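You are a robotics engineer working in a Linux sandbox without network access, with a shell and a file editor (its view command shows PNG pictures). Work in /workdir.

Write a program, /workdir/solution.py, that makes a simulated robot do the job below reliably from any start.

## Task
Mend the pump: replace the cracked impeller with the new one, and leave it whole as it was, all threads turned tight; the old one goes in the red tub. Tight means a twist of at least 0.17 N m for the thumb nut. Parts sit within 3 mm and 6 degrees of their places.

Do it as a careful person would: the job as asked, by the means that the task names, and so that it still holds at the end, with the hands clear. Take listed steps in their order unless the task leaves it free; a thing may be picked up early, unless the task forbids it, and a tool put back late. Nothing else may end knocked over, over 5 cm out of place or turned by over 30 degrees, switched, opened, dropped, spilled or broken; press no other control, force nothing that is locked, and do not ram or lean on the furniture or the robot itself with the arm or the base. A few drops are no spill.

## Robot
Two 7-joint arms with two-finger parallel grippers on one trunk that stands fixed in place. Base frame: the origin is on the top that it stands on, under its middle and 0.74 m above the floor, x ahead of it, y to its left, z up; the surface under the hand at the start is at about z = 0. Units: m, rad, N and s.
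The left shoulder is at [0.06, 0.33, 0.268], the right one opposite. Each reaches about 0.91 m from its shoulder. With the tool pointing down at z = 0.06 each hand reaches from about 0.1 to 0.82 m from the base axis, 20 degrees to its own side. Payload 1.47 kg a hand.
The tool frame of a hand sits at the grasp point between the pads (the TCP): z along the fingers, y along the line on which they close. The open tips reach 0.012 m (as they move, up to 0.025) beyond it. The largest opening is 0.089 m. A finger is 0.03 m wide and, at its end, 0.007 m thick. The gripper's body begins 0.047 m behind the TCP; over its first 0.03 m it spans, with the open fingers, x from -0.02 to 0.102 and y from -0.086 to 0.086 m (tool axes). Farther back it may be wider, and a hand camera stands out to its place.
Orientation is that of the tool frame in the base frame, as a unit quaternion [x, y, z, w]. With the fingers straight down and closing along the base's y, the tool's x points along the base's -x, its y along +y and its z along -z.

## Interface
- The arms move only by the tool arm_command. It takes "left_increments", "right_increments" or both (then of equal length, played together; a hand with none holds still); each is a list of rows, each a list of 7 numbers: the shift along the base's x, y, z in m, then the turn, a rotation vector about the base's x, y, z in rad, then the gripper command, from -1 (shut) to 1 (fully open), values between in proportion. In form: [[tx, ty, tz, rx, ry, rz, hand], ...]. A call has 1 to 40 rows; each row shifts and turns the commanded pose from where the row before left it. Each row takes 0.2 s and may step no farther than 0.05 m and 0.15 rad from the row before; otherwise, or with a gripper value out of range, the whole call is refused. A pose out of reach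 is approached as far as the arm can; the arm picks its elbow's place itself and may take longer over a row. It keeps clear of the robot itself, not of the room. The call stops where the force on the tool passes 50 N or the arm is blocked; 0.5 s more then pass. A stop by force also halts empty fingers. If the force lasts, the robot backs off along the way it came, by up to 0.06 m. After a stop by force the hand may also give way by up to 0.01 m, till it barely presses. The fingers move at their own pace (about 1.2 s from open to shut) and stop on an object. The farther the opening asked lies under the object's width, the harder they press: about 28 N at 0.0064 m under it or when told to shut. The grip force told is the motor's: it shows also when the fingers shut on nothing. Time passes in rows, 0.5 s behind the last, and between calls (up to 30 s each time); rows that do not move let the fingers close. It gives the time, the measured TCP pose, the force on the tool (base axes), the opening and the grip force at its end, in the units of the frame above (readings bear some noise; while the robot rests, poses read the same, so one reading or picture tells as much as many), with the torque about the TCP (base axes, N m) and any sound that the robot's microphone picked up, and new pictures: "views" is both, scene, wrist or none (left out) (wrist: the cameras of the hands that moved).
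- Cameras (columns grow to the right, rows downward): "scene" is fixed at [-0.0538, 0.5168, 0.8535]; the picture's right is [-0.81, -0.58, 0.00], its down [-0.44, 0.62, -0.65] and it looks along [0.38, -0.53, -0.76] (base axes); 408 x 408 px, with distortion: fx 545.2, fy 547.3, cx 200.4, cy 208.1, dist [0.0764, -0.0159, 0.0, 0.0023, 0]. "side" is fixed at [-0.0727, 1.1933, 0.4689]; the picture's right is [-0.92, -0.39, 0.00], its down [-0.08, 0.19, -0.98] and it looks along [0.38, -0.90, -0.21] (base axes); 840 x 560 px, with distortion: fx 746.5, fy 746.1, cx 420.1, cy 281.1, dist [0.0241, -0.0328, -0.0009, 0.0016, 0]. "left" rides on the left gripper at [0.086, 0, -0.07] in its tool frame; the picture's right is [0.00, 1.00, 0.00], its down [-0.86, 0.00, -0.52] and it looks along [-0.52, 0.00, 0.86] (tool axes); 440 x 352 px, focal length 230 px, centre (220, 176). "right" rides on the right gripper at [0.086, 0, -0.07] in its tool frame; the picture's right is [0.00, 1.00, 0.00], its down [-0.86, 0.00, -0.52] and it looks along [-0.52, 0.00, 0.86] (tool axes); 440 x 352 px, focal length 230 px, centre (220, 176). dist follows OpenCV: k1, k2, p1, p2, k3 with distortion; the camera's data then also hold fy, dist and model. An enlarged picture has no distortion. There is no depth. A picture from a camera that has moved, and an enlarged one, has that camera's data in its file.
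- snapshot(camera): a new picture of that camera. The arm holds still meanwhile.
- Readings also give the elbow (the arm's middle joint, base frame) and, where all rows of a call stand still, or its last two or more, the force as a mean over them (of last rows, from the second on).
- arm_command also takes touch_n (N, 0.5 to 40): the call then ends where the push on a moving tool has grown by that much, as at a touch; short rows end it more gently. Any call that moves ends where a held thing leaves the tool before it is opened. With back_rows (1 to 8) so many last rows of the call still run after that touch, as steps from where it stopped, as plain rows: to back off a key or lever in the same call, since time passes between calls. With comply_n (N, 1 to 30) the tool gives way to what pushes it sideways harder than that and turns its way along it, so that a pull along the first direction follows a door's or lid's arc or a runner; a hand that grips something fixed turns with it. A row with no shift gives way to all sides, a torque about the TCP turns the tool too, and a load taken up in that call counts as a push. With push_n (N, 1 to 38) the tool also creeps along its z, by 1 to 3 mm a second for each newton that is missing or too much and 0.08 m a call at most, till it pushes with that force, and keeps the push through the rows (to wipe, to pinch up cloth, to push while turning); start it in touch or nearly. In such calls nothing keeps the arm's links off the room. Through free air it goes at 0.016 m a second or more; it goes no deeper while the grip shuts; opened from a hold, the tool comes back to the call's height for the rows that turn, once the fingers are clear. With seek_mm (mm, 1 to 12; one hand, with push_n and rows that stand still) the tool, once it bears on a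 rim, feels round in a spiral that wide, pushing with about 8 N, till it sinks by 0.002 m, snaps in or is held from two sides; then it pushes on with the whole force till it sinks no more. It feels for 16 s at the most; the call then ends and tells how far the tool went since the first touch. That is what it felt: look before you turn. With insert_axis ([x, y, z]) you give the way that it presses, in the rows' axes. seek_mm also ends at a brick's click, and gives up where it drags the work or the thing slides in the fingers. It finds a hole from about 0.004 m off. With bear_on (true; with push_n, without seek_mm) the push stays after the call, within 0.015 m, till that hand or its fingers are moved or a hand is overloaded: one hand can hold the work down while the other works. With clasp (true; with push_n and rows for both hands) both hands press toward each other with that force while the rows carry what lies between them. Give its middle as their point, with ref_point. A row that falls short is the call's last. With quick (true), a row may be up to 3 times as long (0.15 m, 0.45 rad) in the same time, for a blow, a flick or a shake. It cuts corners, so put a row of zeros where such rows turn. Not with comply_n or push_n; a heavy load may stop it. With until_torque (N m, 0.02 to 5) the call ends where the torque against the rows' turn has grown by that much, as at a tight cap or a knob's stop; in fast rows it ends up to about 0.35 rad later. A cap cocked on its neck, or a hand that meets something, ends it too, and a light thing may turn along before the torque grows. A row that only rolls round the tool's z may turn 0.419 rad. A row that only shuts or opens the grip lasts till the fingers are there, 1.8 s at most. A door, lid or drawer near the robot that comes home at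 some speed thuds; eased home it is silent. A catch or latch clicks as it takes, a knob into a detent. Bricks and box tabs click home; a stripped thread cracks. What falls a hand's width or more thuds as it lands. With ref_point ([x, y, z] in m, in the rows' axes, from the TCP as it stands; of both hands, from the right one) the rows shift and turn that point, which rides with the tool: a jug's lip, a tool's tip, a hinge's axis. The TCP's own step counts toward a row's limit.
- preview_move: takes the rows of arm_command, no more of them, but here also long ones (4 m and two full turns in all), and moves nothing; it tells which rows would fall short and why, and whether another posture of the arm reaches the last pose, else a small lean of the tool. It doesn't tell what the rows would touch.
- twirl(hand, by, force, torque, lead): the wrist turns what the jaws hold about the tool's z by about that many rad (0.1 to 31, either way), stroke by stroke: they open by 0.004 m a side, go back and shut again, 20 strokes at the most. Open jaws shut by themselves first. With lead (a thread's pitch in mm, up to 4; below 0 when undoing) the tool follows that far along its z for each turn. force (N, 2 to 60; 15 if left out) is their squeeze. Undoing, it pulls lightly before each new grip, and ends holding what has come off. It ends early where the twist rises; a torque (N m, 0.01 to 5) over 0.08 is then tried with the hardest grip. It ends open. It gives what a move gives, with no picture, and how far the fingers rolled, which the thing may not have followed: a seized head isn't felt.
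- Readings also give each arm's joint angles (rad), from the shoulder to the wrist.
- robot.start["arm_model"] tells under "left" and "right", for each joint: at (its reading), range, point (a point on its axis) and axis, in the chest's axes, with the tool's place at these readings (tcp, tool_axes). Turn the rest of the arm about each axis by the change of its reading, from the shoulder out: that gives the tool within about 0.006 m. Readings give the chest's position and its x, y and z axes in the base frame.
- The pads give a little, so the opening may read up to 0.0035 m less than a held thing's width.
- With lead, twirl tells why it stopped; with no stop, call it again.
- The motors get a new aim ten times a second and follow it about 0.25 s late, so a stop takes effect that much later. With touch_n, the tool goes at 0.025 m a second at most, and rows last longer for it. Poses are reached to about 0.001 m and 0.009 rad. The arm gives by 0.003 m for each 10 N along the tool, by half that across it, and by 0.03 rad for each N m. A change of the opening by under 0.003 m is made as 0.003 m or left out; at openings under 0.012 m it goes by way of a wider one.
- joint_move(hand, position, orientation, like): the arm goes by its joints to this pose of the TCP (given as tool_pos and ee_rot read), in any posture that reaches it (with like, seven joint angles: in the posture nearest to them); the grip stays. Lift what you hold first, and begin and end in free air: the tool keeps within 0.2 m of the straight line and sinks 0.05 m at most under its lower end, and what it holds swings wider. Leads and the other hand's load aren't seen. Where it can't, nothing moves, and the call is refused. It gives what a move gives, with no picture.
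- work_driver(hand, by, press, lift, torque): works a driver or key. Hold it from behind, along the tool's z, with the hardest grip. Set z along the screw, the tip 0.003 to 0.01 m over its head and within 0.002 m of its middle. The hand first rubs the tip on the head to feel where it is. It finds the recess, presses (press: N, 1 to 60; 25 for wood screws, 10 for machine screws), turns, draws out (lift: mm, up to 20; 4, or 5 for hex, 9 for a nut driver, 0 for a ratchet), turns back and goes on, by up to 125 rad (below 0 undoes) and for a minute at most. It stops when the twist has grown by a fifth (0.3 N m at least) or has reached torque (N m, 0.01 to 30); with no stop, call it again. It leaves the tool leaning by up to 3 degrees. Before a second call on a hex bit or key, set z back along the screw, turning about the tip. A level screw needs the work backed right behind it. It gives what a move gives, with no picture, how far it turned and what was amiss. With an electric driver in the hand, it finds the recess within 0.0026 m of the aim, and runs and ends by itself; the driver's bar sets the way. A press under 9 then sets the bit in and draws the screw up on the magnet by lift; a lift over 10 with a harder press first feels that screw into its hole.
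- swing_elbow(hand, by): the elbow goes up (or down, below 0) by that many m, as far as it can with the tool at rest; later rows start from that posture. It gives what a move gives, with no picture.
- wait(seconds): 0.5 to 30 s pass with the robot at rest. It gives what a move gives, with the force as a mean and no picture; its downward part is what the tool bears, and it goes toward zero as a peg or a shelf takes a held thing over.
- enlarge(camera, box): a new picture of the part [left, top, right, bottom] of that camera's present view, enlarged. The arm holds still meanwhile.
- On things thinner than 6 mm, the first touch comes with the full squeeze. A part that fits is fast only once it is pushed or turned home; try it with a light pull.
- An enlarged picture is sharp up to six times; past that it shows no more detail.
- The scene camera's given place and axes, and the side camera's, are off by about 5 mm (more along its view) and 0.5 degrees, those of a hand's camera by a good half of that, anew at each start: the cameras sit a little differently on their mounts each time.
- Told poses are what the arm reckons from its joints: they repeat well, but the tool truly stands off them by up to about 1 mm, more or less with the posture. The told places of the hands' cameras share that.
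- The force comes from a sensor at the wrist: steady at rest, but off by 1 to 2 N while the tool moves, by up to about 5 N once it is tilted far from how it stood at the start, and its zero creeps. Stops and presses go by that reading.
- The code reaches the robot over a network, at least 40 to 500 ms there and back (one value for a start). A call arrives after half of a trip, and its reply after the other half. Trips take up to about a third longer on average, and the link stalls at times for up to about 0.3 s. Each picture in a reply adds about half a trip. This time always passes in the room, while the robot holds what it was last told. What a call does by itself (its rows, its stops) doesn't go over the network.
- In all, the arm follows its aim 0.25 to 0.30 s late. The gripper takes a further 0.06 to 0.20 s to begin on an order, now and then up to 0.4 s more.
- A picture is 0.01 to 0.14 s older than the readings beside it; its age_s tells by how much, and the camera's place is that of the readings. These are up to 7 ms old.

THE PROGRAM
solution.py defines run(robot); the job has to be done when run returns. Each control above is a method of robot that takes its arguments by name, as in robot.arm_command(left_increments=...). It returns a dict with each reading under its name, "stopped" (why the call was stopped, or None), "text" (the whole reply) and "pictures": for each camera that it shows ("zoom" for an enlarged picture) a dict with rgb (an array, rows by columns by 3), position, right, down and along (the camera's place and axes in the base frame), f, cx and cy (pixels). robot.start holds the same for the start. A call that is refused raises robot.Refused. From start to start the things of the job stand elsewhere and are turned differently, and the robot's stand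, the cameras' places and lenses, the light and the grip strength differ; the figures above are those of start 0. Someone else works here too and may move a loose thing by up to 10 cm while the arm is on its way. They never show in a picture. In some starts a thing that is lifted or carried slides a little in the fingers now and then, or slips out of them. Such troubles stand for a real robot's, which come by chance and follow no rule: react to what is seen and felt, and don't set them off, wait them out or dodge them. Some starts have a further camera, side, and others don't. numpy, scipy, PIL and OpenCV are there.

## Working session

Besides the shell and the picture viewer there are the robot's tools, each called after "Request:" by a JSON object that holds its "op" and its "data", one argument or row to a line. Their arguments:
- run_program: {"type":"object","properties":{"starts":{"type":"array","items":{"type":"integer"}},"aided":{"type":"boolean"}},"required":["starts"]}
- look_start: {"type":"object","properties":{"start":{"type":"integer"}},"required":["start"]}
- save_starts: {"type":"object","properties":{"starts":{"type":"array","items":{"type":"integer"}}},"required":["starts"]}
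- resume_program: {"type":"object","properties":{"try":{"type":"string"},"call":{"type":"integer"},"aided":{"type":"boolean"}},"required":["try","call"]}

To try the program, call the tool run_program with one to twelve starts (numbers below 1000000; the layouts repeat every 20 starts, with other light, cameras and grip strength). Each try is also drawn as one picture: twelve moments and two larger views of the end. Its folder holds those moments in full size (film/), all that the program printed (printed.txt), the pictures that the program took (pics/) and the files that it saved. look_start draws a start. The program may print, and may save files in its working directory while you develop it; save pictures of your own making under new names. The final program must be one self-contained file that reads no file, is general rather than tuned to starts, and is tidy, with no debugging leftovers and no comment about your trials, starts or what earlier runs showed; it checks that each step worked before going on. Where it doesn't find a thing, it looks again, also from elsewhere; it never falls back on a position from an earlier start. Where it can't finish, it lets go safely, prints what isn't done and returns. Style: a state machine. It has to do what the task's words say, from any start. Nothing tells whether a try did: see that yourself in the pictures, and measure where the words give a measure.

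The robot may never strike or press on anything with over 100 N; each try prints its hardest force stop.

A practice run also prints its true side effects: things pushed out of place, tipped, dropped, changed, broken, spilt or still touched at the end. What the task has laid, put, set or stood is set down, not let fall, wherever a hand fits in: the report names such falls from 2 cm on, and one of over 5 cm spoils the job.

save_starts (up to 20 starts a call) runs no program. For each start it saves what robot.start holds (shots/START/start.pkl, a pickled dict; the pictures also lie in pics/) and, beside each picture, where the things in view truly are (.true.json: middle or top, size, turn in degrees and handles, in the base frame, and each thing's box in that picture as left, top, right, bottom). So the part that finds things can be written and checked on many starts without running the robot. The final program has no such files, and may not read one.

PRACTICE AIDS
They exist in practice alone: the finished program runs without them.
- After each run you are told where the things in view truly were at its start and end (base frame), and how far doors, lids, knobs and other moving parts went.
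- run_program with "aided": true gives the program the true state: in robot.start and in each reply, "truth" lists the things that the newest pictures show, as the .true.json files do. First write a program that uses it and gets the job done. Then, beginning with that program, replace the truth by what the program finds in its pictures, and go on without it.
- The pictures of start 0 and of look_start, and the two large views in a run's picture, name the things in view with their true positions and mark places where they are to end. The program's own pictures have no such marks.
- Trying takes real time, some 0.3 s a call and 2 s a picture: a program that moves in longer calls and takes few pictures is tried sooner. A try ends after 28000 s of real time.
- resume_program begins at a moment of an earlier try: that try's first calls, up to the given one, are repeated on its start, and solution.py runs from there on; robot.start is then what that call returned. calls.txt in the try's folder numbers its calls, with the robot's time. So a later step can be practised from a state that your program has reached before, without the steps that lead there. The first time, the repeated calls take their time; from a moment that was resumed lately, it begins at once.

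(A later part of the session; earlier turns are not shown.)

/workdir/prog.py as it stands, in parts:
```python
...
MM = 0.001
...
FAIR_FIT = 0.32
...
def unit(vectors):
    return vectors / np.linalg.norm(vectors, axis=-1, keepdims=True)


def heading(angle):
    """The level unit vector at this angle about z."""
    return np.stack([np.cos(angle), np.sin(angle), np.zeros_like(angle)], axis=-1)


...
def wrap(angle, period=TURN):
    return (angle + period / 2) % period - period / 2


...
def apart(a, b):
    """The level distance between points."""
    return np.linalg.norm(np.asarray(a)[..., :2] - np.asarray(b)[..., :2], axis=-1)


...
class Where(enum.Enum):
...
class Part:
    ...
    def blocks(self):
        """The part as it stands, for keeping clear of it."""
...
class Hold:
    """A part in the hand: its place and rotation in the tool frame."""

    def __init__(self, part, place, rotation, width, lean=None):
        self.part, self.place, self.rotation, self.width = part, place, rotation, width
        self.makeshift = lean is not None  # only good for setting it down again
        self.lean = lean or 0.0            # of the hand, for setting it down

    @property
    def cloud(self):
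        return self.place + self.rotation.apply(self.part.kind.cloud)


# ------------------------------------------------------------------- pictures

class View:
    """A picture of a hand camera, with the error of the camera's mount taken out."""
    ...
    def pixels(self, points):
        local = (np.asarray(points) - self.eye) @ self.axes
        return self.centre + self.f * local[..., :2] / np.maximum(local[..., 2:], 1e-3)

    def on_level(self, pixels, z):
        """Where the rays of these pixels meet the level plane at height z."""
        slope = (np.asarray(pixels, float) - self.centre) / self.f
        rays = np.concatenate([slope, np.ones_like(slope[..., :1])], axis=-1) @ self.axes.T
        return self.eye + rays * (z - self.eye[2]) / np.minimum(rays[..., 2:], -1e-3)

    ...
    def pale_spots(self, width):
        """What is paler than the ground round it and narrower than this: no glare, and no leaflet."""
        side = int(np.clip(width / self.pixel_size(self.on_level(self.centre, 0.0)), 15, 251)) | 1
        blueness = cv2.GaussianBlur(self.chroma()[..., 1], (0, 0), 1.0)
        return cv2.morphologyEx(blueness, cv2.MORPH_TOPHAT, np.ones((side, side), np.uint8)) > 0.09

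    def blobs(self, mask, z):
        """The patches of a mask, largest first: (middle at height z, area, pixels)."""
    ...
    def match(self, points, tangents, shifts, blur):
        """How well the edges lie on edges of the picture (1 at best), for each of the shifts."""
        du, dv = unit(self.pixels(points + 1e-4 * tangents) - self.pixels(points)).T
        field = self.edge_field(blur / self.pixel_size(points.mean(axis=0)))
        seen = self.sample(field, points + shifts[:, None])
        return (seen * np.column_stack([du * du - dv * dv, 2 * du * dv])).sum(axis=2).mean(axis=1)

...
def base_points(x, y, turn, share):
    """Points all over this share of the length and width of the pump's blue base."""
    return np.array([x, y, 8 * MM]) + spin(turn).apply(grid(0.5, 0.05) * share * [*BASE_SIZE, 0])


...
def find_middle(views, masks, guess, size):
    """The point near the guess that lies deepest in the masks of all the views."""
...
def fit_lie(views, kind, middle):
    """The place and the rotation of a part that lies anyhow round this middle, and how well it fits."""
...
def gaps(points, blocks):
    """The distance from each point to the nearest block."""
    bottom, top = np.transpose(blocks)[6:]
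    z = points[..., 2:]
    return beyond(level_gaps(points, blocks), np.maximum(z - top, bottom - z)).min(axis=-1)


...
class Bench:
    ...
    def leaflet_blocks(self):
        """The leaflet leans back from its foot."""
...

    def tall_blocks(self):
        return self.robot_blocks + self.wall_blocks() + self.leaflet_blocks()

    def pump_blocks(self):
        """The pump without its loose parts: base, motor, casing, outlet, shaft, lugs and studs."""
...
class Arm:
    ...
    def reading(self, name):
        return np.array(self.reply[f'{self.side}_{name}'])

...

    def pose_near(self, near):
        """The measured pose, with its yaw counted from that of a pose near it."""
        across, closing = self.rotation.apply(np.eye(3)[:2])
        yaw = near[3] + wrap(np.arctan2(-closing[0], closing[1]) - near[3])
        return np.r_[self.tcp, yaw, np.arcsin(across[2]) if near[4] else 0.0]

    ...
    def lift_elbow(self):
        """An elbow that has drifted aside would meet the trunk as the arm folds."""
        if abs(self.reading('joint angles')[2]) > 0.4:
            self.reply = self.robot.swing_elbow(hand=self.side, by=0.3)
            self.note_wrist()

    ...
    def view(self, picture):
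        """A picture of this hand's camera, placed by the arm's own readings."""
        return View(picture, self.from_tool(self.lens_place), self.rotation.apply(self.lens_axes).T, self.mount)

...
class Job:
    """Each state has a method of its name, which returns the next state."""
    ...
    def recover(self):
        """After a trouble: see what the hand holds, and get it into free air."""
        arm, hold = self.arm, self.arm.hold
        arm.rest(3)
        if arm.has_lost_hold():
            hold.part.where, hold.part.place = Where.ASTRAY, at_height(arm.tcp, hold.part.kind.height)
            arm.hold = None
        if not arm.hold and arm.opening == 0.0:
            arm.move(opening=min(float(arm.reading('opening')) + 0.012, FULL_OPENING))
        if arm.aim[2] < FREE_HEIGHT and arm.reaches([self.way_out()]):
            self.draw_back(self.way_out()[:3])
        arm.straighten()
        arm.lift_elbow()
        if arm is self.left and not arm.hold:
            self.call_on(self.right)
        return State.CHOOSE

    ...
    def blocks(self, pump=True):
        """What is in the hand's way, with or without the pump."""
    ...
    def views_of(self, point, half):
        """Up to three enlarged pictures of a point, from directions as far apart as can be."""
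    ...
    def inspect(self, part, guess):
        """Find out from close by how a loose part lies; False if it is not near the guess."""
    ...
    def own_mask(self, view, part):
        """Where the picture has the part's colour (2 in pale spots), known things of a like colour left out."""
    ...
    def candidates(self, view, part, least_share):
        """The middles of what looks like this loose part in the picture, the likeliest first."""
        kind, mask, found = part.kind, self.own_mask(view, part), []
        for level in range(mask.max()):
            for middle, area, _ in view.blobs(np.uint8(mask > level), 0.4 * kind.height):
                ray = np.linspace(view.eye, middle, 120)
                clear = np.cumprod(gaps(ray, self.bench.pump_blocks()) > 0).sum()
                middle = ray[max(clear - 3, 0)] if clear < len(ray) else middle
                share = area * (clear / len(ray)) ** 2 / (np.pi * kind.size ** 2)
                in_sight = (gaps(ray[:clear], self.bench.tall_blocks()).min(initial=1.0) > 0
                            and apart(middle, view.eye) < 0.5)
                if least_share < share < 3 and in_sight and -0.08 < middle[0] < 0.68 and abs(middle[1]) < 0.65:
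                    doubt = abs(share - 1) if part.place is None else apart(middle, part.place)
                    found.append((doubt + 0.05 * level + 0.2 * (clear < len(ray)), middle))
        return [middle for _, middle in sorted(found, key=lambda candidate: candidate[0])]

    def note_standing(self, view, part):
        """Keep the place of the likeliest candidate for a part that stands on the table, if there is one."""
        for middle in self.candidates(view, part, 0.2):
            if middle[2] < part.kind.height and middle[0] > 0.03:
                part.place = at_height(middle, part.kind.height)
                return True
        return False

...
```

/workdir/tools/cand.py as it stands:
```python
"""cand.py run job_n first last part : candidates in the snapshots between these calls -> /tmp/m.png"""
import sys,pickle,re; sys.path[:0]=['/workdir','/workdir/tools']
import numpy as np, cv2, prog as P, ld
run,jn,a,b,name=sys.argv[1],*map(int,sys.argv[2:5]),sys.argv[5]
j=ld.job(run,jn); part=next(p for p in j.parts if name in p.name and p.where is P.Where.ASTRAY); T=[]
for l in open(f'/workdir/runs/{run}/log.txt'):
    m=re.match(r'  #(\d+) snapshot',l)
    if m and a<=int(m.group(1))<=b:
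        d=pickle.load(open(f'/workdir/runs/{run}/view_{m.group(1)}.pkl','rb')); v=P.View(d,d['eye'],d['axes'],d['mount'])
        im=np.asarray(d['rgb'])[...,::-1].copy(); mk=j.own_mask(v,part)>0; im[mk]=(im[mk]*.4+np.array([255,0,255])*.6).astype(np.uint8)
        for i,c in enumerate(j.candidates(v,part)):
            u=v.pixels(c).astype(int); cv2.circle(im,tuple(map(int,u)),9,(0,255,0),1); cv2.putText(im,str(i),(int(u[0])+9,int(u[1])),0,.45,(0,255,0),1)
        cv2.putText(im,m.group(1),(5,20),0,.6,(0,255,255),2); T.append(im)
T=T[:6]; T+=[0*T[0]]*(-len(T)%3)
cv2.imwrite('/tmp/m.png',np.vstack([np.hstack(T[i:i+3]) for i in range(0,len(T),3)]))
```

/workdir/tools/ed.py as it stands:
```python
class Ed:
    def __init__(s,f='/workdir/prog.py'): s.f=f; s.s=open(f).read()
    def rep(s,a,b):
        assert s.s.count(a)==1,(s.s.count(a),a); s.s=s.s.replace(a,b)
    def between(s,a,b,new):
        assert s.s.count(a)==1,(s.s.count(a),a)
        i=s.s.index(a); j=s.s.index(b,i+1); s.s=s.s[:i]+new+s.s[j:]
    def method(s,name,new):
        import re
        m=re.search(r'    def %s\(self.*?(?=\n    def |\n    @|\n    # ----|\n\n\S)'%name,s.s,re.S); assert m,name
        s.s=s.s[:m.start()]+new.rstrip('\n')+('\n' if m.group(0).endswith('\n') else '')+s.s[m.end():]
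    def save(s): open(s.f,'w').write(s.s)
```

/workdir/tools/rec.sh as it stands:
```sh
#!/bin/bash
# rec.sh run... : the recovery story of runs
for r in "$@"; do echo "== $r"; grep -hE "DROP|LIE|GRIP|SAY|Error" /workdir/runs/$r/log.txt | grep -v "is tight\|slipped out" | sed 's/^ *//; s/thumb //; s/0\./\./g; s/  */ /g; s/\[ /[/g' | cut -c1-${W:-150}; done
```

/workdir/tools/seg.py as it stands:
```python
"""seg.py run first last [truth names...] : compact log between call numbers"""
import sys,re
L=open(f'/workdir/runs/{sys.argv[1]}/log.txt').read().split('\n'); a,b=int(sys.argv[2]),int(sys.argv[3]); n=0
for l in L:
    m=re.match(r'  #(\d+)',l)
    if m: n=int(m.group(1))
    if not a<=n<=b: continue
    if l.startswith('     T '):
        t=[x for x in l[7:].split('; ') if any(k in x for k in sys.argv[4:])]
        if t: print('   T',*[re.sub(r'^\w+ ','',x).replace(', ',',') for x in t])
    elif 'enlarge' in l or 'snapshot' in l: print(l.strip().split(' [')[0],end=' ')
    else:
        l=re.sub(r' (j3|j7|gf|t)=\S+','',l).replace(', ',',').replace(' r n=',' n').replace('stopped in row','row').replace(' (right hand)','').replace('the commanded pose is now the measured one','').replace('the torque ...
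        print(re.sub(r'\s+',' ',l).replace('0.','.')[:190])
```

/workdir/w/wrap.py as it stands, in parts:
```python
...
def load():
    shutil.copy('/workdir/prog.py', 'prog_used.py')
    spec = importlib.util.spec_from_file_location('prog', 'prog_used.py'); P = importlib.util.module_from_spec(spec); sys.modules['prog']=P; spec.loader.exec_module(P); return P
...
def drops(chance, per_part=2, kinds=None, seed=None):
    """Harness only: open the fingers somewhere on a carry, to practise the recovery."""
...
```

```bash
cd /workdir && python3 - <<'E'
import sys; sys.path.insert(0,'tools')
from ed import Ed
e=Ed()
e.method('inspect','''    def inspect(self, part, guess):
        """Find out from close by how a loose part lies; False if it is not near the guess."""
        kind = part.kind
        for _ in range(3):
            views = self.views_of(guess, 0.04 + kind.radius)
            if len(views) < 2:
                return False
            aim, guess = guess, find_middle(views, [self.own_mask(view, part) for view in views], guess, kind.size)
            if np.linalg.norm(guess - aim) < 0.025:
                break
        place, lie, score = fit_lie(views, kind, guess)
        cloud = place + lie.apply(kind.cloud)
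        in_pump = gaps(cloud, self.bench.pump_blocks()).min() < -5 * MM
        twins = [other.place for other in self.parts
                 if other is not part and other.kind is kind and other.where is not Where.ASTRAY]
        if score < FAIR_FIT + 0.06 * in_pump or any(np.linalg.norm(place - twin) < 8 * MM for twin in twins):
            return False
        supports = [found for found in self.blocks() if found not in self.bench.tall_blocks()]
        height = cloud[:, 2].min()
        if height > 4 * MM and gaps(cloud, supports).min() > 0.01:
            if height > 0.02:
                return False
            ray = sum(unit(place - view.eye) for view in views)
            place = place - ray * height / ray[2]
        part.place, part.lie = place, lie
        return True
''')
e.save()
E
sed -i 's/j.candidates(v,part)/j.candidates(v,part,.12)/' tools/cand.py; python3 -c "import prog"; W=150 tools/rec.sh 048_start19 | cut -c1-130 | head -50; python3 tools/seg.py 048_start19 936 946 | cut -c1-170;  grep -h "#943 " runs/048_start19/log.txt | cut -c1-330
```

```text
== 048_start19
DROP cover #213 at [.342 .013 .185]
LIE COVER #254 n=3 mid=[.353 .04 .092] vote=[11. 12. 14.] tilt=88 s=.22 truth pump cover err=[-29.7 19.6 5.7] tilt=11 4s
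LIE COVER #308 n=3 mid=[.371 .014 .04 ] vote=[. 1. -11.] tilt=11 s=.50 truth pump cover err=[-12.1 -5.6 -.5] tilt=11 3s
GRIP right #311 cost=.01 yaw=-3.29 lean=0>-10 w=30-30 tcp=[.368 .015 .067]
LIE COVER #347 n=3 mid=[.472 -.235 .023] vote=[-1. -3. -13.] tilt=1 s=.47 truth pump cover err=[-12.7 -4.7 -.5] tilt=0 3s
DROP cracked impeller #394 at [.271 .131 .183]
LIE IMPELLER #427 n=3 mid=[.236 .153 .03 ] vote=[-4. -4. 7.] tilt=138 s=.23 truth nut err=[101.3 83.4 21.1] tilt=0 3s
LIE IMPELLER #452 n=3 mid=[.464 .139 .029] vote=[-1. -2. 2.] tilt=46 s=.56 truth cracked impeller err=[.1 -.1 .5] tilt=46 3s
GRIP right #455 cost=.08 yaw=.11 lean=0>35 w=16-16 tcp=[.453 .138 .051]
LIE IMPELLER #492 n=3 mid=[.452 -.046 .019] vote=[-. 2. -9.] tilt=2 s=.59 truth cracked impeller err=[-.1 -.9 1. ] tilt=0 3s
SAY PICK_UP: the cracked impeller is not seen where it should be
LIE IMPELLER #520 n=3 mid=[.462 -.105 .018] vote=[2. -2. -4.] tilt=1 s=.60 truth cracked impeller err=[-.2 -.2 -. ] tilt=0 3s
DROP new impeller #577 at [.309 .105 .182]
LIE IMPELLER #600 n=3 mid=[.231 .167 .025] vote=[9. 6. 14.] tilt=87 s=.23 truth nut err=[96.1 97.5 15.8] tilt=0 3s
LIE IMPELLER #625 n=3 mid=[.136 .197 .121] vote=[2. 16. -7.] tilt=167 s=.14 truth nut err=[.5 127.2 112. ] tilt=0 4s
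LIE IMPELLER #664 n=3 mid=[.412 -.001 .077] vote=[-9. 5. 1.] tilt=127 s=.16 truth new impeller err=[-3.4 -7. 62.4] tilt=114 4s
LIE IMPELLER #695 n=3 mid=[.161 .181 .093] vote=[-2. 19. 15.] tilt=129 s=.15 truth nut err=[25.9 11.6 84.4] tilt=0 4s
LIE IMPELLER #721 n=3 mid=[.196 .112 .097] vote=[-8. 1. 14.] tilt=74 s=.18 truth nut err=[6.5 42.4 88.3] tilt=0 4s
LIE IMPELLER #752 n=3 mid=[.182 .14 .062] vote=[5. -12. 15.] tilt=95 s=.23 truth nut err=[46.8 7.1 53.1] tilt=0 3s
LIE IMPELLER #771 n=3 mid=[.212 .119 .049] vote=[8. 6. 12.] tilt=77 s=.29 truth nut err=[76.6 49.5 4.1] tilt=0 3s
LIE IMPELLER #795 n=3 mid=[-.011 .146 .014] vote=[8. 9. -21.] tilt=116 s=.01 truth nut err=[-146.4 75.6 5.3] tilt=0 4s
LIE IMPELLER #830 n=3 mid=[.151 .105 .076] vote=[4. -11. 18.] tilt=116 s=.20 truth nut err=[15.9 35.2 66.6] tilt=0 4s
LIE IMPELLER #858 n=3 mid=[-.087 -.074 .005] vote=[-8. -9. -23.] tilt=1 s=-.52 truth nut err=[-221.6 -144.4 -3.5] tilt=0 3s
LIE IMPELLER #911 n=3 mid=[.15 .174 .096] vote=[-3. 17. -1.] tilt=132 s=.15 truth nut err=[15.4 103.8 87.3] tilt=0 3s
LIE IMPELLER #926 n=3 mid=[.442 .006 .016] vote=[2. -3. -6.] tilt=114 s=.64 truth new impeller err=[.2 -.1 .7] tilt=114 3s
GRIP right #930 cost=.47 yaw=-3.76 lean=-12>55 w=46-46 tcp=[.432 .013 .035]
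SAY SET_ASIDE: the arm fell short of its aim
LIE IMPELLER #981 n=3 mid=[.443 -.04 .019] vote=[-3. 1. 3.] tilt=1 s=.54 truth new impeller err=[-.6 -.2 .9] tilt=0 3s
DROP inlet plate #1036 at [.305 .06 .174]
LIE PLATE #1060 n=3 mid=[.456 -.19 .02 ] vote=[-1. . -6.] tilt=19 s=.62 truth inlet plate err=[-.2 -.2 .2] tilt=18 3s
GRIP right #1064 cost=.03 yaw=-1.56 lean=-12>5 w=34-34 tcp=[.456 -.184 .044]
LIE PLATE #1102 n=3 mid=[.374 -.098 .013] vote=[-2. 2. -2.] tilt=2 s=.61 truth inlet plate err=[-.6 .1 -.3] tilt=0 3s
SAY The pump is mended and the cracked impeller is in the tub.
 #937 n1 d=[.0,.0,8.3],.00 p=[.4383,.0085,.0906] yaw=2.522 F=[.2,-1.2,.3] Tz=.0 o=.0456 
 #938 n2 d=[.0,.0,.0],.00 p=[.4392,.0083,.0909] yaw=2.515 F=[.1,-.4,.3] Tz=.02 o=.0456 
 #939 n4 d=[6.1,-53.3,.0],.47 p=[.4438,-.0444,.091] yaw=2.997 F=[.0,-.5,.1] Tz=.01 o=.0456 
 #940 n7 d=[.0,.0,.0],.00 p=[.4447,-.0453,.0909] yaw=2.996 F=[.1,1.6,-1.8] Tz=-.17 o=.0456 
 #941 n1 d=[.0,.0,-14.9],.00 p=[.4445,-.0449,.0758] yaw=2.995 F=[.2,1.5,-1.6] Tz=-.16 o=.0456 
 #942 n8 d=[.0,.0,-38.0],.00 p=[.4448,-.0447,.0374] yaw=2.995 F=[.2,1.3,-1.7] Tz=-.15 o=.0456 
 #943 n24 d=[.0,.0,-47.0],.00 p=[.4445,-.0452,.0302] yaw=2.995 F=[.3,1.3,-1.6] Tz=-.15 o=.0456 
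SAY SET_ASIDE: the arm fell short of its aim
STATE RECOVER new impeller #943
 #944 n0 d=[.0,.0,.0],.00 p=[.4445,-.0452,.0302] yaw=2.995 F=[.4,1.2,-1.6] Tz=-.14 o=.0456 
 #946 n8 d=[.0,.0,4.0],.00 p=[.4444,-.0451,.0694] yaw=2.992 F=[.2,1.6,-2.0] Tz=-.19 o=.0456 
  #943 r t=1623 n=24 d=[0.0, 0.0, -47.0],0.00 p=[0.4445, -0.0452, 0.0302] yaw=2.995 F=[0.3, 1.3, -1.6] Tz=-0.15 o=0.0456 gf=27.0 j3=-1.103 j7=1.461 
STATE RECOVER new impeller #943 t=1623
```

```bash
cd /workdir && cat > solution.py <<'E'
import sys; sys.path.insert(0,'/workdir/w')
import wrap
def run(robot): wrap.run(robot, resume=('048_start32',406))
E
grep -n "^406 \|^407 \|^405 " runs/048_start32/calls.txt | cut -c1-120; head -3 runs/048_start32/calls.txt | cut -c1-160; grep -h "#406 \|#405 " runs/048_start32/log.txt | cut -c1-100
```

```text
405:405 781.8 s preview_move
406:406 783.4 s arm_command
407:407 783.7 s preview_move
1 1.9 s joint_move
2 4.1 s joint_move
3 4.4 s preview_move
  #406 r t=783 n=4 d=[0.0, 0.0, 40.0],0.00 p=[0.3226, 0.1, 0.2223] yaw=-0.909 F=[0.3, 0.1, -0.5] Tz=
STATE SEARCH new impeller #406 t=783
```

Request:
{"op": "resume_program", "data": {
  "try": "048_start32",
  "call": 406,
  "aided": true
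}}

```text
start 32: the program ran to its end; ended at 2167 s after 872 calls; force stops 0; side effects: none; picture: runs/049_start32/film.png
truly, at the start (base frame, m): new impeller middle [0.405, -0.044, 0.018], turned 48.0 degrees; inlet plate middle [0.324, 0.1, 0.097], turned -90.0 degrees; pump cover middle [0.337, 0.1, 0.116], turned -90.0 degrees; thumb nut middle [0.376, 0.1, 0.11], turned -90.0 degrees; thumb nut middle [0.298, 0.145, 0.11], turned -90.0 degrees; thumb nut middle [0.298, 0.055, 0.11], turned -90.0 degrees; cracked impeller middle [0.324, 0.1, 0.088], turned -90.0 degrees; red tub top [0.222, -0.154, 0.004], turned -80.0 degrees; red tub middle [0.222, -0.154, 0.018], turned -80.0 degrees; leaflet middle [0.646, 0.128, 0.133], turned -92.0 degrees
truly, at the end (base frame, m): new impeller middle [0.324, 0.1, 0.088], turned 0.0 degrees; inlet plate middle [0.324, 0.099, 0.097], turned -90.0 degrees; pump cover middle [0.318, 0.088, 0.116], turned 150.0 degrees; thumb nut middle [0.376, 0.1, 0.11], turned 179.0 degrees; thumb nut middle [0.298, 0.145, 0.11], turned 45.0 degrees; thumb nut middle [0.298, 0.055, 0.11], turned 41.0 degrees; cracked impeller middle [0.222, -0.158, 0.022], turned 115.0 degrees; red tub top [0.219, -0.155, 0.004], turned -80.0 degrees; red tub middle [0.219, -0.155, 0.018], turned -80.0 degrees
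```

```bash
cd /workdir && W=130 tools/rec.sh 049_start32; sed -i "s/('048_start32',406)/('048_start26',389)/" solution.py
```

```text
== 049_start32
LIE IMPELLER #462 n=3 mid=[.226 .134 .141] vote=[-22. -14. 14.] tilt=41 s=.17 truth nut err=[65.2 23.7 132.4] tilt=0 4s
LIE IMPELLER #512 n=3 mid=[.533 .181 .014] vote=[16. -7. -13.] tilt=114 s=.59 truth new impeller err=[-.7 .9 -.5] tilt=114 3s
GRIP right #515 cost=4.96 yaw=.03 lean=0>0 w=14-46 tcp=[.526 .185 .033]
LIE IMPELLER #551 n=3 mid=[.492 -.03 .015] vote=[. -4. -6.] tilt=115 s=.55 truth new impeller err=[-.3 .2 .5] tilt=114 3s
GRIP right #555 cost=.36 yaw=-4.83 lean=-25>50 w=46-46 tcp=[.492 -.023 .033]
LIE IMPELLER #596 n=3 mid=[.489 -.042 .018] vote=[-4. 2. .] tilt=1 s=.53 truth new impeller err=[-.5 .9 .3] tilt=0 3s
SAY The pump is mended and the cracked impeller is in the tub.
```

Request:
{"op": "resume_program", "data": {
  "try": "048_start26",
  "call": 389,
  "aided": true
}}

```text
start 26: the program ran to its end; ended at 1849 s after 811 calls; force stops 0; side effects: hk impeller old was dropped, not set down; picture: runs/050_start26/film.png
truly, at the start (base frame, m): new impeller middle [0.102, 0.071, 0.018], turned -144.0 degrees; inlet plate middle [0.274, 0.05, 0.097], turned -90.0 degrees; pump cover middle [0.287, 0.05, 0.116], turned -90.0 degrees; thumb nut middle [0.326, 0.05, 0.11], turned -90.0 degrees; thumb nut middle [0.248, 0.095, 0.11], turned -90.0 degrees; thumb nut middle [0.248, 0.005, 0.11], turned -90.0 degrees; red tub top [0.297, -0.133, 0.004], turned -152.0 degrees; leaflet middle [0.586, -0.055, 0.133], turned -81.0 degrees; red tub middle [0.297, -0.133, 0.018], turned -152.0 degrees
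truly, at the end (base frame, m): new impeller middle [0.274, 0.05, 0.088], turned 0.0 degrees; inlet plate middle [0.275, 0.05, 0.097], turned -88.0 degrees; pump cover middle [0.268, 0.062, 0.116], turned 30.0 degrees; thumb nut middle [0.326, 0.05, 0.11], turned -134.0 degrees; thumb nut middle [0.248, 0.095, 0.11], turned 33.0 degrees; thumb nut middle [0.248, 0.005, 0.11], turned -33.0 degrees; cracked impeller middle [0.283, -0.162, 0.022], turned -49.0 degrees; red tub top [0.295, -0.136, 0.004], turned -151.0 degrees; red tub middle [0.295, -0.136, 0.018], turned -151.0 degrees; leaflet middle [0.586, -0.055, 0.133], turned -81.0 degrees
```

```bash
cd /workdir && W=130 tools/rec.sh 050_start26 | tail -12; cat > solution.py <<'E'
import sys; sys.path.insert(0,'/workdir/w')
import wrap
def patch(P, spy, log):
    wrap.drops(1.0, 1, kinds=['nut 1','nut 2','plate'])(P, spy, log)
    grip = P.Job.come_to_grip; done = set()
    def forced(self, part, arm):
        if arm is self.right and part.name not in done and part.place[1] > -0.05:
            done.add(part.name); return None
        return grip(self, part, arm)
    P.Job.come_to_grip = forced
def run(robot): wrap.run(robot, patch)
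E
```

```text
== 050_start26
LIE IMPELLER #462 n=3 mid=[.21 .041 .127] vote=[-2. 12. 19.] tilt=86 s=.18 truth nut err=[7.3 95.5 118.1] tilt=0 3s
LIE IMPELLER #501 n=3 mid=[.154 .081 .207] vote=[-14. 4. 15.] tilt=170 s=.16 truth new impeller err=[86.9 43.8 191.5] tilt=114 3s
LIE IMPELLER #519 n=3 mid=[.066 .037 .014] vote=[2. 1. 4.] tilt=113 s=.48 truth new impeller err=[-.8 .1 -.8] tilt=114 3s
GRIP right #523 cost=1.00 yaw=-2.63 lean=-12>55 w=16-16 tcp=[.087 .049 .029]
LIE IMPELLER #563 n=3 mid=[.401 -.238 .018] vote=[-2. 2. .] tilt=1 s=.54 truth new impeller err=[-.6 .4 .2] tilt=0 3s
SAY The pump is mended and the cracked impeller is in the tub.
```

Request:
{"op": "run_program", "data": {
  "starts": [25,36,41],
  "aided": true
}}

```text
start 25: the program ran to its end; ended at 1820 s after 1116 calls; force stops 0; side effects: none; picture: runs/051_start25/film.png
truly, at the start (base frame, m): new impeller middle [0.409, 0.093, 0.018], turned -85.0 degrees; inlet plate middle [0.324, 0.2, 0.097], turned -90.0 degrees; pump cover middle [0.337, 0.2, 0.116], turned -90.0 degrees; thumb nut middle [0.376, 0.2, 0.11], turned -90.0 degrees; thumb nut middle [0.298, 0.245, 0.11], turned -90.0 degrees; thumb nut middle [0.298, 0.155, 0.11], turned -90.0 degrees; red tub top [0.169, 0.034, 0.004], turned 23.0 degrees; red tub middle [0.169, 0.034, 0.018], turned 23.0 degrees; leaflet middle [0.588, 0.199, 0.133], turned -89.0 degrees
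truly, at the end (base frame, m): new impeller middle [0.325, 0.2, 0.088], turned -90.0 degrees; inlet plate middle [0.324, 0.2, 0.097], turned -156.0 degrees; pump cover middle [0.337, 0.2, 0.116], turned -90.0 degrees; thumb nut middle [0.376, 0.2, 0.11], turned -29.0 degrees; thumb nut middle [0.298, 0.245, 0.11], turned 85.0 degrees; thumb nut middle [0.298, 0.155, 0.11], turned 44.0 degrees; cracked impeller middle [0.173, 0.033, 0.022], turned -112.0 degrees; red tub top [0.169, 0.034, 0.004], turned 23.0 degrees
493:PICK_UP: the inlet plate is not seen where it should be

start 36: the program ran to its end; ended at 3314 s after 2211 calls; force stops 0; side effects: none; picture: runs/051_start36/film.png
truly, at the start (base frame, m): new impeller middle [0.174, -0.096, 0.018], turned 51.0 degrees; inlet plate middle [0.324, 0.2, 0.097], turned -90.0 degrees; pump cover middle [0.337, 0.2, 0.116], turned -90.0 degrees; thumb nut middle [0.376, 0.2, 0.11], turned -90.0 degrees; thumb nut middle [0.298, 0.245, 0.11], turned -90.0 degrees; thumb nut middle [0.298, 0.155, 0.11], turned -90.0 degrees; cracked impeller middle [0.324, 0.2, 0.088], turned -90.0 degrees; red tub top [0.373, -0.175, 0.004], turned -116.0 degrees; leaflet middle [0.537, 0.219, 0.133], turned -100.0 degrees; red tub middle [0.373, -0.175, 0.018], turned -116.0 degrees
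truly, at the end (base frame, m): new impeller middle [0.324, 0.201, 0.088], turned 89.0 degrees; inlet plate middle [0.324, 0.2, 0.097], turned -71.0 degrees; pump cover middle [0.337, 0.201, 0.116], turned -90.0 degrees; thumb nut middle [0.376, 0.2, 0.11], turned -21.0 degrees; thumb nut middle [0.298, 0.245, 0.11], turned 41.0 degrees; thumb nut middle [0.298, 0.155, 0.11], turned 54.0 degrees; cracked impeller middle [0.378, -0.175, 0.022], turned -135.0 degrees; red tub top [0.374, -0.176, 0.004], turned -115.0 degrees; red tub middle [0.374, -0.176, 0.018], turned -115.0 degrees
912:SEARCH: the arm fell short of its aim

start 41: the program ran to its end; ended at 1683 s after 1075 calls; force stops 0; side effects: none; picture: runs/051_start41/film.png
truly, at the start (base frame, m): new impeller middle [0.327, 0.104, 0.018], turned -119.0 degrees; inlet plate middle [0.224, 0.2, 0.097], turned -90.0 degrees; pump cover middle [0.237, 0.2, 0.116], turned -90.0 degrees; thumb nut middle [0.276, 0.2, 0.11], turned -90.0 degrees; thumb nut middle [0.198, 0.245, 0.11], turned -90.0 degrees; thumb nut middle [0.198, 0.155, 0.11], turned -90.0 degrees; red tub top [0.194, -0.056, 0.004], turned -170.0 degrees; leaflet middle [0.497, 0.212, 0.133], turned -96.0 degrees; red tub middle [0.194, -0.056, 0.018], turned -170.0 degrees
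truly, at the end (base frame, m): new impeller middle [0.224, 0.2, 0.088], turned -89.0 degrees; inlet plate middle [0.225, 0.2, 0.097], turned -90.0 degrees; pump cover middle [0.237, 0.2, 0.116], turned -91.0 degrees; thumb nut middle [0.276, 0.2, 0.11], turned 134.0 degrees; thumb nut middle [0.198, 0.245, 0.11], turned -58.0 degrees; thumb nut middle [0.198, 0.155, 0.11], turned 143.0 degrees; red tub top [0.194, -0.056, 0.004], turned -170.0 degrees
```

```bash
cd /workdir && W=112 tools/rec.sh 051_start25 051_start36 051_start41 | grep -v "s=\.[012]\|s=-"; python3 tools/seg.py 051_start36 908 914 | cut -c1-170; grep -h "#912 " runs/051_start36/log.txt | cut -c1-330
```

```text
== 051_start25
DROP nut 1 #60 at [.353 .127 .18 ]
LIE NUT #83 n=3 mid=[.409 .213 .013] vote=[. 3. -1.] tilt=53 s=.35 truth nut err=[1. -1.1 1.3] tilt=53 4s
GRIP left #95 cost=.17 yaw=3.91 lean=-12>40 w=25-25 tcp=[.414 .218 .036]
LIE NUT #135 n=3 mid=[.369 -.032 .01 ] vote=[3. . -2.] tilt=6 s=.42 truth nut err=[.4 -.7 1. ] tilt=0 3s
DROP nut 2 #170 at [.31 .149 .188]
LIE NUT #193 n=3 mid=[.301 -.159 .011] vote=[. 1. -.] tilt=90 s=.45 truth nut err=[.4 .1 -.7] tilt=90 4s
GRIP right #197 cost=.48 yaw=-2.02 lean=-25>55 w=25-25 tcp=[.307 -.147 .03 ]
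LIE NUT #235 n=3 mid=[.38 -.148 .009] vote=[2. -1. -1.] tilt=5 s=.43 truth nut err=[-.3 -.3 -.1] tilt=0 3s
DROP inlet plate #332 at [.341 .164 .174]
LIE PLATE #357 n=3 mid=[.429 .112 .018] vote=[6. 6. -8.] tilt=149 s=.56 truth inlet plate err=[-. -1.2 -1.1] til
GRIP left #365 cost=.57 yaw=1.22 lean=-35>50 w=68-68 tcp=[.429 .112 .037]
LIE PLATE #403 n=3 mid=[.473 -.116 .013] vote=[-3. 2. -2.] tilt=3 s=.61 truth inlet plate err=[-.3 .2 -.3] tilt=
SAY PICK_UP: the inlet plate is not seen where it should be
LIE PLATE #516 n=3 mid=[.473 -.116 .014] vote=[-1. 2. -3.] tilt=4 s=.63 truth inlet plate err=[.3 -.4 1.3] tilt=
SAY The pump is mended and the cracked impeller is in the tub.
== 051_start36
DROP nut 2 #114 at [.285 .231 .18 ]
LIE NUT #137 n=3 mid=[.298 .245 .117] vote=[2. -1. 7.] tilt=1 s=.49 truth nut err=[-.2 .2 .7] tilt=0 3s
DROP inlet plate #260 at [.316 .162 .174]
LIE PLATE #538 n=3 mid=[.284 .202 .017] vote=[-11. -11. 1.] tilt=165 s=.34 truth cracked impeller err=[-39.5 1.1
SAY SEARCH: the arm fell short of its aim
LIE PLATE #1435 n=3 mid=[.416 .096 .021] vote=[. -7. 5.] tilt=132 s=.51 truth inlet plate err=[2.9 -.6 -3.6] til
GRIP left #1443 cost=3.31 yaw=-.19 lean=-12>30 w=68-68 tcp=[.403 .099 .036]
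LIE PLATE #1481 n=3 mid=[.274 -.038 .012] vote=[. -. -3.] tilt=178 s=.58 3s
GRIP right #1485 cost=1.28 yaw=-4.03 lean=60>-50 w=68-68 tcp=[.266 -.029 .025]
LIE PLATE #1517 n=3 mid=[.288 -.159 .025] vote=[-6. -3. -7.] tilt=34 s=.66 truth inlet plate err=[-. .9 .9] tilt
GRIP right #1521 cost=-.03 yaw=-3.55 lean=0>-20 w=68-68 tcp=[.288 -.159 .029]
LIE PLATE #1560 n=3 mid=[.349 -.385 .014] vote=[-3. 7. 1.] tilt=2 s=.57 truth inlet plate err=[-.7 -.1 .9] tilt=
DROP nut 1 #1753 at [.376 .2 .154]
LIE NUT #1777 n=3 mid=[.376 .2 .116] vote=[-1. -. 7.] tilt=4 s=.52 truth nut err=[.1 .1 .5] tilt=0 4s
SAY The pump is mended and the cracked impeller is in the tub.
== 051_start41
DROP nut 1 #65 at [.177 .102 .187]
LIE NUT #88 n=3 mid=[.171 .097 .011] vote=[2. -2. 2.] tilt=6 s=.48 truth nut err=[-.9 .1 1.6] tilt=0 4s
GRIP left #96 cost=.05 yaw=1.44 lean=-12>-15 w=25-25 tcp=[.171 .093 .033]
LIE NUT #135 n=3 mid=[.14 .06 .009] vote=[3. . -1.] tilt=2 s=.43 truth nut err=[-.2 -.5 .4] tilt=0 4s
DROP nut 2 #202 at [.273 .11 .148]
LIE NUT #249 n=3 mid=[.381 -.226 .01 ] vote=[3. 1. -1.] tilt=2 s=.44 truth nut err=[.2 -.5 .6] tilt=0 4s
SAY The pump is mended and the cracked impeller is in the tub.
 #908 n0 d=[.0,.0,.0],.00 p=[.1204,-.0801,.3055] yaw=2.883 F=[.5,.2,.4] Tz=-.01 o=.0888 right hand out of reach,approached as far as the arm can: row 1
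 #909 preview right hand would fall short: row 3 (row 3: the arm would meet the robot's body; short by .057 m and .367 rad; another posture of the arm reaches the
 #910 preview right hand would fall short: row 6 (row 6: the arm would meet the robot's body; short by .269 m and .0 rad; another posture of the arm reaches the l
 #912 n10 d=[16.0,-36.0,.0],.00 p=[.2014,-.2605,.3052] yaw=2.885 F=[.6,.2,.2] Tz=-.02 o=.0888 right hand out of reach,approached as far as the arm can: row 6 (row 6: the 
SAY SEARCH: the arm fell short of its aim
STATE RECOVER inlet plate #912
 #913 n0 d=[.0,.0,.0],.00 p=[.2014,-.2604,.3054] yaw=2.885 F=[.6,.1,.1] Tz=-.02 o=.0888 
 #914 n0 d=[.0,.0,.0],.00 p=[.201,-.2612,.3053] yaw=2.885 F=[.4,.1,.5] Tz=-.02 o=.0888 right hand out of reach,approached as far as the arm can: row 1
STATE SEARCH inlet plate #914
  #912 r t=1416 n=10 d=[160.0, -360.0, 0.0],0.00 p=[0.2014, -0.2605, 0.3052] yaw=2.885 F=[0.6, 0.2, 0.2] Tz=-0.02 o=0.0888 gf=0.0 j3=2.773 j7=1.415 right hand out of reach, approached as far as the arm can: row 6 (row 6: the arm would meet the robot's body; short by 0.038 m and 0.0 rad)
STATE RECOVER inlet plate #912 t=1416
```

```bash
cd /workdir && grep -o "^  #[0-9]* r .* j3=[^ ]*" runs/051_start36/log.txt | awk '{n=$1; j=substr($NF,4); if ((j-p>0.5)||(p-j>0.5)) {match($0,/p=\[[^]]*\]/); printf "%s %s %s; ", n, j, substr($0,RSTART+2,RLENGTH-2); p=j}}' | sed 's/0\./\./g; s/, / /g' | cut -c1-1500; echo; grep -h "LIE PLATE" runs/051_start36/log.txt | grep "truth inlet" | cut -c6-150 | head -12; ls runs/051_start36/job_2[5-9]?.pkl; python3 tools/cand.py 051_start36 265 260 700 plate
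```

```text
#23 -.737 [.3218 .1979 .1849]; #28 -.019 [.3759 .2004 .2095]; #37 -.979 [.3757 .1999 .1309]; #38 .012 [.3755 .2001 .1316]; #39 -.988 [.3757 .2 .131]; #41 .037 [.3758 .2002 .132]; #42 -.991 [.3756 .2 .1315]; #44 .031 [.3757 .2 .1333]; #45 -.991 [.3763 .2002 .1318]; #48 .005 [.3756 .2002 .1346]; #49 -.99 [.3754 .1996 .1331]; #51 .033 [.3755 .1999 .1345]; #52 -.995 [.3754 .1996 .1335]; #54 .03 [.3755 .1999 .1354]; #55 -.976 [.3752 .2007 .135]; #57 -.002 [.3755 .2003 .1364]; #86 -.902 [.2973 .2454 .1315]; #87 .12 [.298 .2452 .1322]; #88 -.913 [.2974 .2456 .1312]; #93 .096 [.2974 .2446 .1326]; #94 -.909 [.2976 .2448 .1315]; #96 .113 [.2974 .2445 .1337]; #97 -.909 [.2974 .2445 .1326]; #99 .093 [.2974 .2447 .1347]; #100 -.894 [.2983 .2448 .1333]; #102 .103 [.2977 .2451 .135]; #103 -.915 [.2975 .245 .1338]; #105 .096 [.2976 .245 .1355]; #106 -.911 [.2978 .2445 .1348]; #108 .098 [.2974 .2451 .136]; #135 -.719 [.3196 .1997 .2628]; #139 .08 [.2975 .2446 .262]; #146 -.88 [.2974 .2446 .1372]; #147 .115 [.2976 .2447 .1367]; #175 -.761 [.2976 .155 .1317]; #176 .101 [.2977 .1549 .1326]; #177 -.752 [.2975 .1543 .1314]; #179 .138 [.2973 .1546 .1326]; #180 -.731 [.2976 .1547 .1323]; #182 .103 [.2975 .1548 .134]; #183 -.752 [.2981 .1545 .1325]; #185 .14 [.2976 .1545 .1344]; #186 -.737 [.2983 .1541 .1337]; #188 .122 [.2975 .1546 .1352]; #189 -.738 [.2983 .1548 .1336]; #191 .136 [.2976 .1547 .136]; #192 -.744 [.2979 .1546 .135]; #194 .126 [.2975 .155 .1368]; #237 -.396 [.5347 -.3054 .1054]; #245 .

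LIE PLATE #1435 n=3 mid=[0.416 0.096 0.021] vote=[ 0. -7.  5.] tilt=132 s=0.51 truth inlet plate err=[ 2.9 -0.6 -3.6] tilt=125 3s
LIE PLATE #1517 n=3 mid=[ 0.288 -0.159  0.025] vote=[-6. -3. -7.] tilt=34 s=0.66 truth inlet plate err=[-0.   0.9  0.9] tilt=32 3s
LIE PLATE #1560 n=3 mid=[ 0.349 -0.385  0.014] vote=[-3.  7.  1.] tilt=2 s=0.57 truth inlet plate err=[-0.7 -0.1  0.9] tilt=0 3s
runs/051_start36/job_258.pkl
runs/051_start36/job_265.pkl
```

View /tmp/m.png

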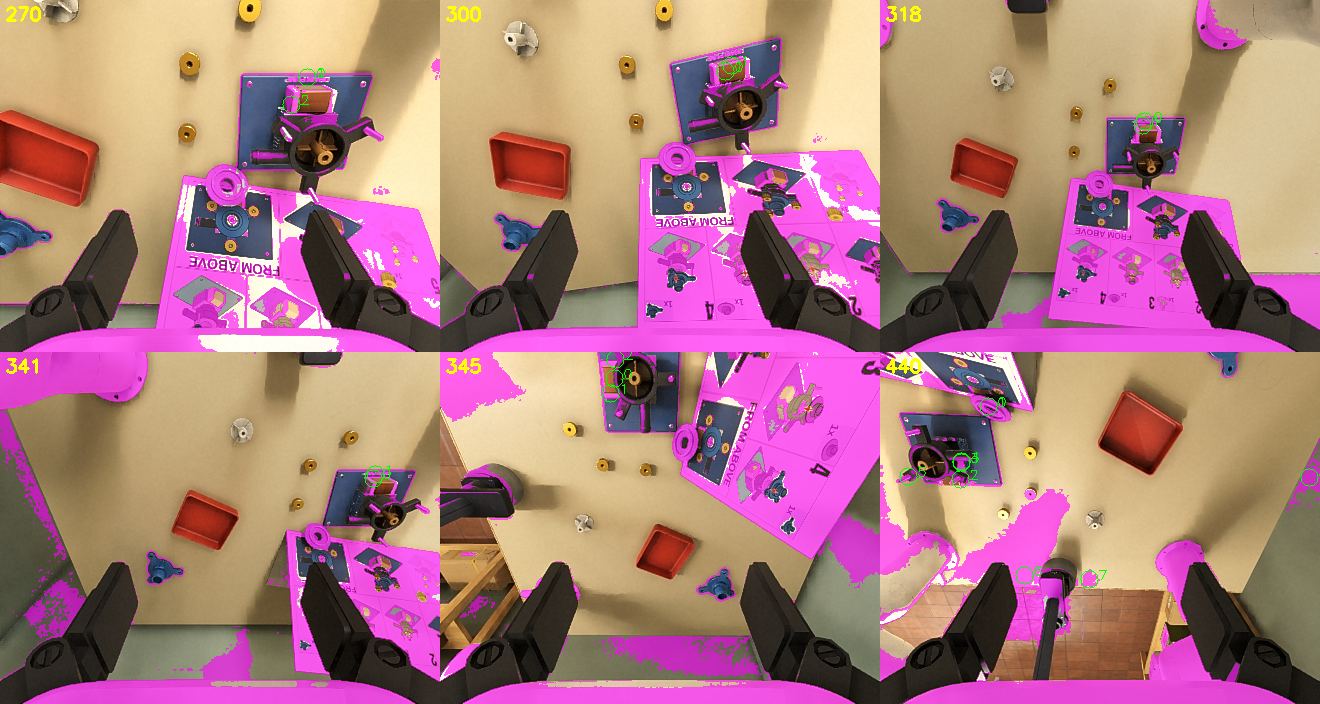

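```bash
cd /workdir && grep -o "^  #[0-9]* r .* j3=[^ ]*" runs/051_start36/log.txt | awk '{n=$1; j=substr($NF,4)+0; a=(j>1.4||j<-1.4); if (a!=p) {match($0,/p=\[[^]]*\]/); printf "%s %s %s; ", n, j, substr($0,RSTART+2,RLENGTH-2); p=a}}' | sed 's/0\./\./g; s/, / /g' | cut -c1-700; echo; awk '/^  #/{n=$1} /^     T /{ if (match($0,/inlet plate [^;]*/)) { t=substr($0,RSTART+12,RLENGTH-12); if (t!=p) print n, t; p=t } }' runs/051_start36/log.txt | head -12
```

```text
#632 1.457 [.2401 .1203 .2052]; #794 .735 [.3601 -.1003 .4202]; #798 1.58 [.3605 .0802 .4197]; #1006 1.047 [.2795 .2393 .3299]; #1015 1.477 [.2398 .1995 .2055]; #1029 1.251 [.2788 .2394 .2049]; #1033 1.723 [.2397 .1197 .2056]; #1041 1.042 [.279 .2397 .2055]; #1045 1.585 [.2795 .1597 .2054]; #1054 .761 [.2394 .1999 .224]; #1484 1.95 [.2439 -.0013 .2049]; #1541 .009 [.2998 .0003 .4203]; 

#6 [0.324, 0.2, 0.097] y-90 t0
#258 [0.324, 0.2, 0.11] y-90 t0
#270 [0.413, 0.097, 0.025] y-174 t125
#1503 [0.288, -0.16, 0.024] y-77 t32
#1546 [0.35, -0.385, 0.013] y76 t0
#1664 [0.35, -0.385, 0.013] y77 t0
#1673 [0.324, 0.199, 0.119] y-72 t0
#1678 [0.324, 0.2, 0.097] y-71 t0
#1718 [0.324, 0.2, 0.096] y-71 t0
#1721 [0.324, 0.2, 0.097] y-71 t0
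```

```bash
cd /workdir && python3 - <<'E'
import sys; sys.path.insert(0,'tools')
from ed import Ed
e=Ed()
e.method('own_mask','''    def own_masks(self, view, part):
        """Where the picture has the part's colour, known things of a like colour left out.

        Further masks keep only what lies before the leaflet and, of pale things, what stands out.
        """
        mask = view.mask(part.colour, self.table)
        others = [other.place + other.kind.cloud * [1.2, 1.2, 1] for other in self.parts
                  if other is not part and other.where in (Where.SEATED, Where.ASIDE) and other.place is not None
                  and {other.colour, part.colour} in ({part.colour}, {'brass', 'brown'})]
        if part is self.cover:
            others.append(base_points(*self.bench.pump, share=1.05))
        for points in others:
            cv2.fillConvexPoly(mask, cv2.convexHull(view.pixels(points).astype(np.int32)), 0)
        if part is self.cover:
            mask |= view.mask('deep blue', self.table)
        ground = view.on_level(np.indices(mask.shape[::-1]).T, 0.0)
        masks = [mask, mask & self.bench.before_leaflet(ground)]
        return masks + [mask & view.pale_spots(2.5 * part.kind.size)] if part.colour == 'pale' else masks
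''')
e.rep("""        kind, mask, found = part.kind, self.own_mask(view, part), []
        for level in range(mask.max()):
            for middle, area, _ in view.blobs(np.uint8(mask > level), 0.4 * kind.height):
""","""        kind, found = part.kind, []
        for rank, mask in enumerate(self.own_masks(view, part)):
            for middle, area, _ in view.blobs(mask, 0.4 * kind.height):
""")
e.rep("""                    found.append((doubt + 0.05 * level + 0.2 * (clear < len(ray)), middle))
""","""                    if all(apart(middle, other) > 0.01 for _, other in found):
                        found.append((doubt + 0.03 * rank + 0.2 * (clear < len(ray)), middle))
""")
e.rep("""            aim, guess = guess, find_middle(views, [self.own_mask(view, part) for view in views], guess, kind.size)
""","""            masks = [np.mean(self.own_masks(view, part), axis=0) for view in views]
            aim, guess = guess, find_middle(views, masks, guess, kind.size)
""")
e.rep("""    def tall_blocks(self):
""","""    def before_leaflet(self, points):
        for x, y, turn, *_ in self.leaflet_blocks()[:1]:
            return (points - [x, y, 0.0]) @ heading(turn) < -0.013
        return True

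    def tall_blocks(self):
""")
e.rep("""    def pose_near(self, near):
""","""    @property
    def drift(self):
        \"\"\"How far the upper arm has rolled from the working posture.\"\"\"
        return abs(self.reading('joint angles')[2])

    def pose_near(self, near):
""")
e.rep("if abs(self.reading('joint angles')[2]) > 0.4:","if self.drift > 0.4:")
e.rep("        if arm is self.left and not arm.hold:\n","        if not arm.hold and (arm is self.left or arm.drift > 1.5):\n")
e.save()
E
sed -i 's/j.own_mask(v,part)>0/j.own_masks(v,part)[1]>0/' tools/cand.py
cat > /tmp/ev.py <<'E'
import sys,pickle,re,glob; sys.path[:0]=['/workdir','/workdir/tools']
import numpy as np, cv2, prog as P, ld, vw
from multiprocessing import Pool
def one(run):
    jobs=sorted(int(f.split('_')[-1][:-4]) for f in glob.glob(f'runs/{run}/job_*')); out=[]
    for l in open(f'runs/{run}/log.txt'):
        m=re.match(r'  #(\d+) snapshot',l)
        if not m: continue
        n=int(m.group(1)); d=pickle.load(open(f'runs/{run}/view_{n}.pkl','rb'))
        j=ld.job(run,max([k for k in jobs if k<=n],default=jobs[0]))
        for part,name in ((j.new,'new impeller'),(j.plate,'inlet plate')):
            t=[t for t in d['truth'] if t['name']==name and t['centre'][2]<.03]
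            if not t: continue
            c=np.array(t[0]['centre']); v=P.View(d,d['eye'],d['axes'],d['mount']); u=v.pixels(c)
            if not(15<u[0]<425 and 10<u[1]<215) or P.apart(c,v.eye)>.45: continue
            if n<15: part.place=None if part is j.new else part.place
            e=[P.apart(x,c) for x in j.candidates(v,part,.12)]; e2=[P.apart(x,c) for x in j.candidates(v,part,.2) if x[2]<part.kind.height and x[0]>.03]
            out.append((min(e,default=1)<.03, part.where is P.Where.ASIDE and bool(e2) and e2[0]>.012, n))
    return run[1:],len(out),sum(o[0] for o in out),[o[2] for o in out if o[1]]
if __name__=='__main__':
    print(Pool(2).map(one,[r[5:] for r in sorted(glob.glob('runs/04[78]_*')+glob.glob('runs/051_*'))]))
    for run,jn,n,pn in (('051_start36',265,1435,'plate'),('048_start32',406,None,'new'),):
        if n is None: run2,n='049_start32',512
        else: run2=run
        d=pickle.load(open(f'runs/{run2}/lie_{n}.pkl','rb')); vs=[vw.view(run2,k) for k in d['views']]; j=ld.job(run,jn); part=getattr(j,pn)
        g=P.find_middle(vs,[np.mean(j.own_masks(v,part),axis=0) for v in vs],d['middle'],part.kind.size)
        pl,lie,s=P.fit_lie(vs,part.kind,g)
        print(((g-d['near']['centre'])*1e3).round(),((d['middle']-d['near']['centre'])*1e3).round(),round(s,2),((pl+lie.apply([0,0,-part.kind.height/2])-d['near']['centre'])*1e3).round(1),np.degrees(np.arccos(lie.apply(P.UP)[2])).round())
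E
python3 /tmp/ev.py
```

```text
[('47_start11', 4, np.int64(4), [10]), ('47_start12', 6, np.int64(6), [6, 10]), ('47_start13', 11, np.int64(11), []), ('47_start14', 12, np.int64(12), []), ('47_start15', 9, np.int64(8), [263]), ('47_start16', 5, np.int64(5), []), ('47_start17', 5, np.int64(5), []), ('47_start18', 3, np.int64(3), []), ('47_start2', 5, np.int64(5), []), ('47_start3', 7, np.int64(7), []), ('47_start5', 6, np.int64(6), [6, 10]), ('47_start9', 8, np.int64(8), []), ('48_start19', 41, np.int64(32), [228, 264, 272, 293]), ('48_start26', 111, np.int64(79), []), ('48_start32', 36, np.int64(36), []), ('48_start33', 12, np.int64(12), []), ('51_start25', 13, np.int64(13), [342]), ('51_start36', 59, np.int64(59), [1595]), ('51_start41', 10, np.int64(10), [])]
[-1. -7.  5.] [-1. -7.  5.] 0.51 [ 2.9 -0.6 -3.6] 132.0
[ 3.  8. -9.] [11.  4. -9.] 0.6 [-0.9  0.8 -0.6] 115.0
```

```bash
cd /workdir && cat > /tmp/ev3.py <<'E'
import sys,pickle,re,glob; sys.path[:0]=['/workdir','/workdir/tools']
import numpy as np, cv2, prog as P, ld
out=[]
for run in [r[5:] for r in sorted(glob.glob('runs/04[578]_*')+glob.glob('runs/051_*'))]:
    jobs=sorted(int(f.split('_')[-1][:-4]) for f in glob.glob(f'runs/{run}/job_*'))
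    j=ld.job(run,jobs[0]); old=j.new.place; j.new.place=None
    for p in j.parts[:-1]: p.place=None
    c=None
    for l in open(f'runs/{run}/log.txt'):
        m=re.match(r'  #(\d+) snapshot',l)
        if m and int(m.group(1))<jobs[0]:
            d=pickle.load(open(f'runs/{run}/view_{m.group(1)}.pkl','rb')); j.note_standing(P.View(d,d['eye'],d['axes'],d['mount']),j.new)
            c=next((t['centre'] for t in d['truth'] if t['name']=='new impeller'),c)
    out.append(f"{run[9:]}:{P.apart(old,c)*1e3:.0f}>{P.apart(j.new.place,c)*1e3:.0f}")
print(*out)
E
python3 /tmp/ev3.py
```

```text
10:3>3 7:5>5 11:19>19 12:12>12 13:9>9 14:9>9 15:4>4 16:2>2 17:6>6 18:7>7 2:5>5 3:8>8 5:13>13 9:2>2 19:4>4 26:6>6 32:7>7 33:4>4 25:11>11 36:3>3 41:3>3
```

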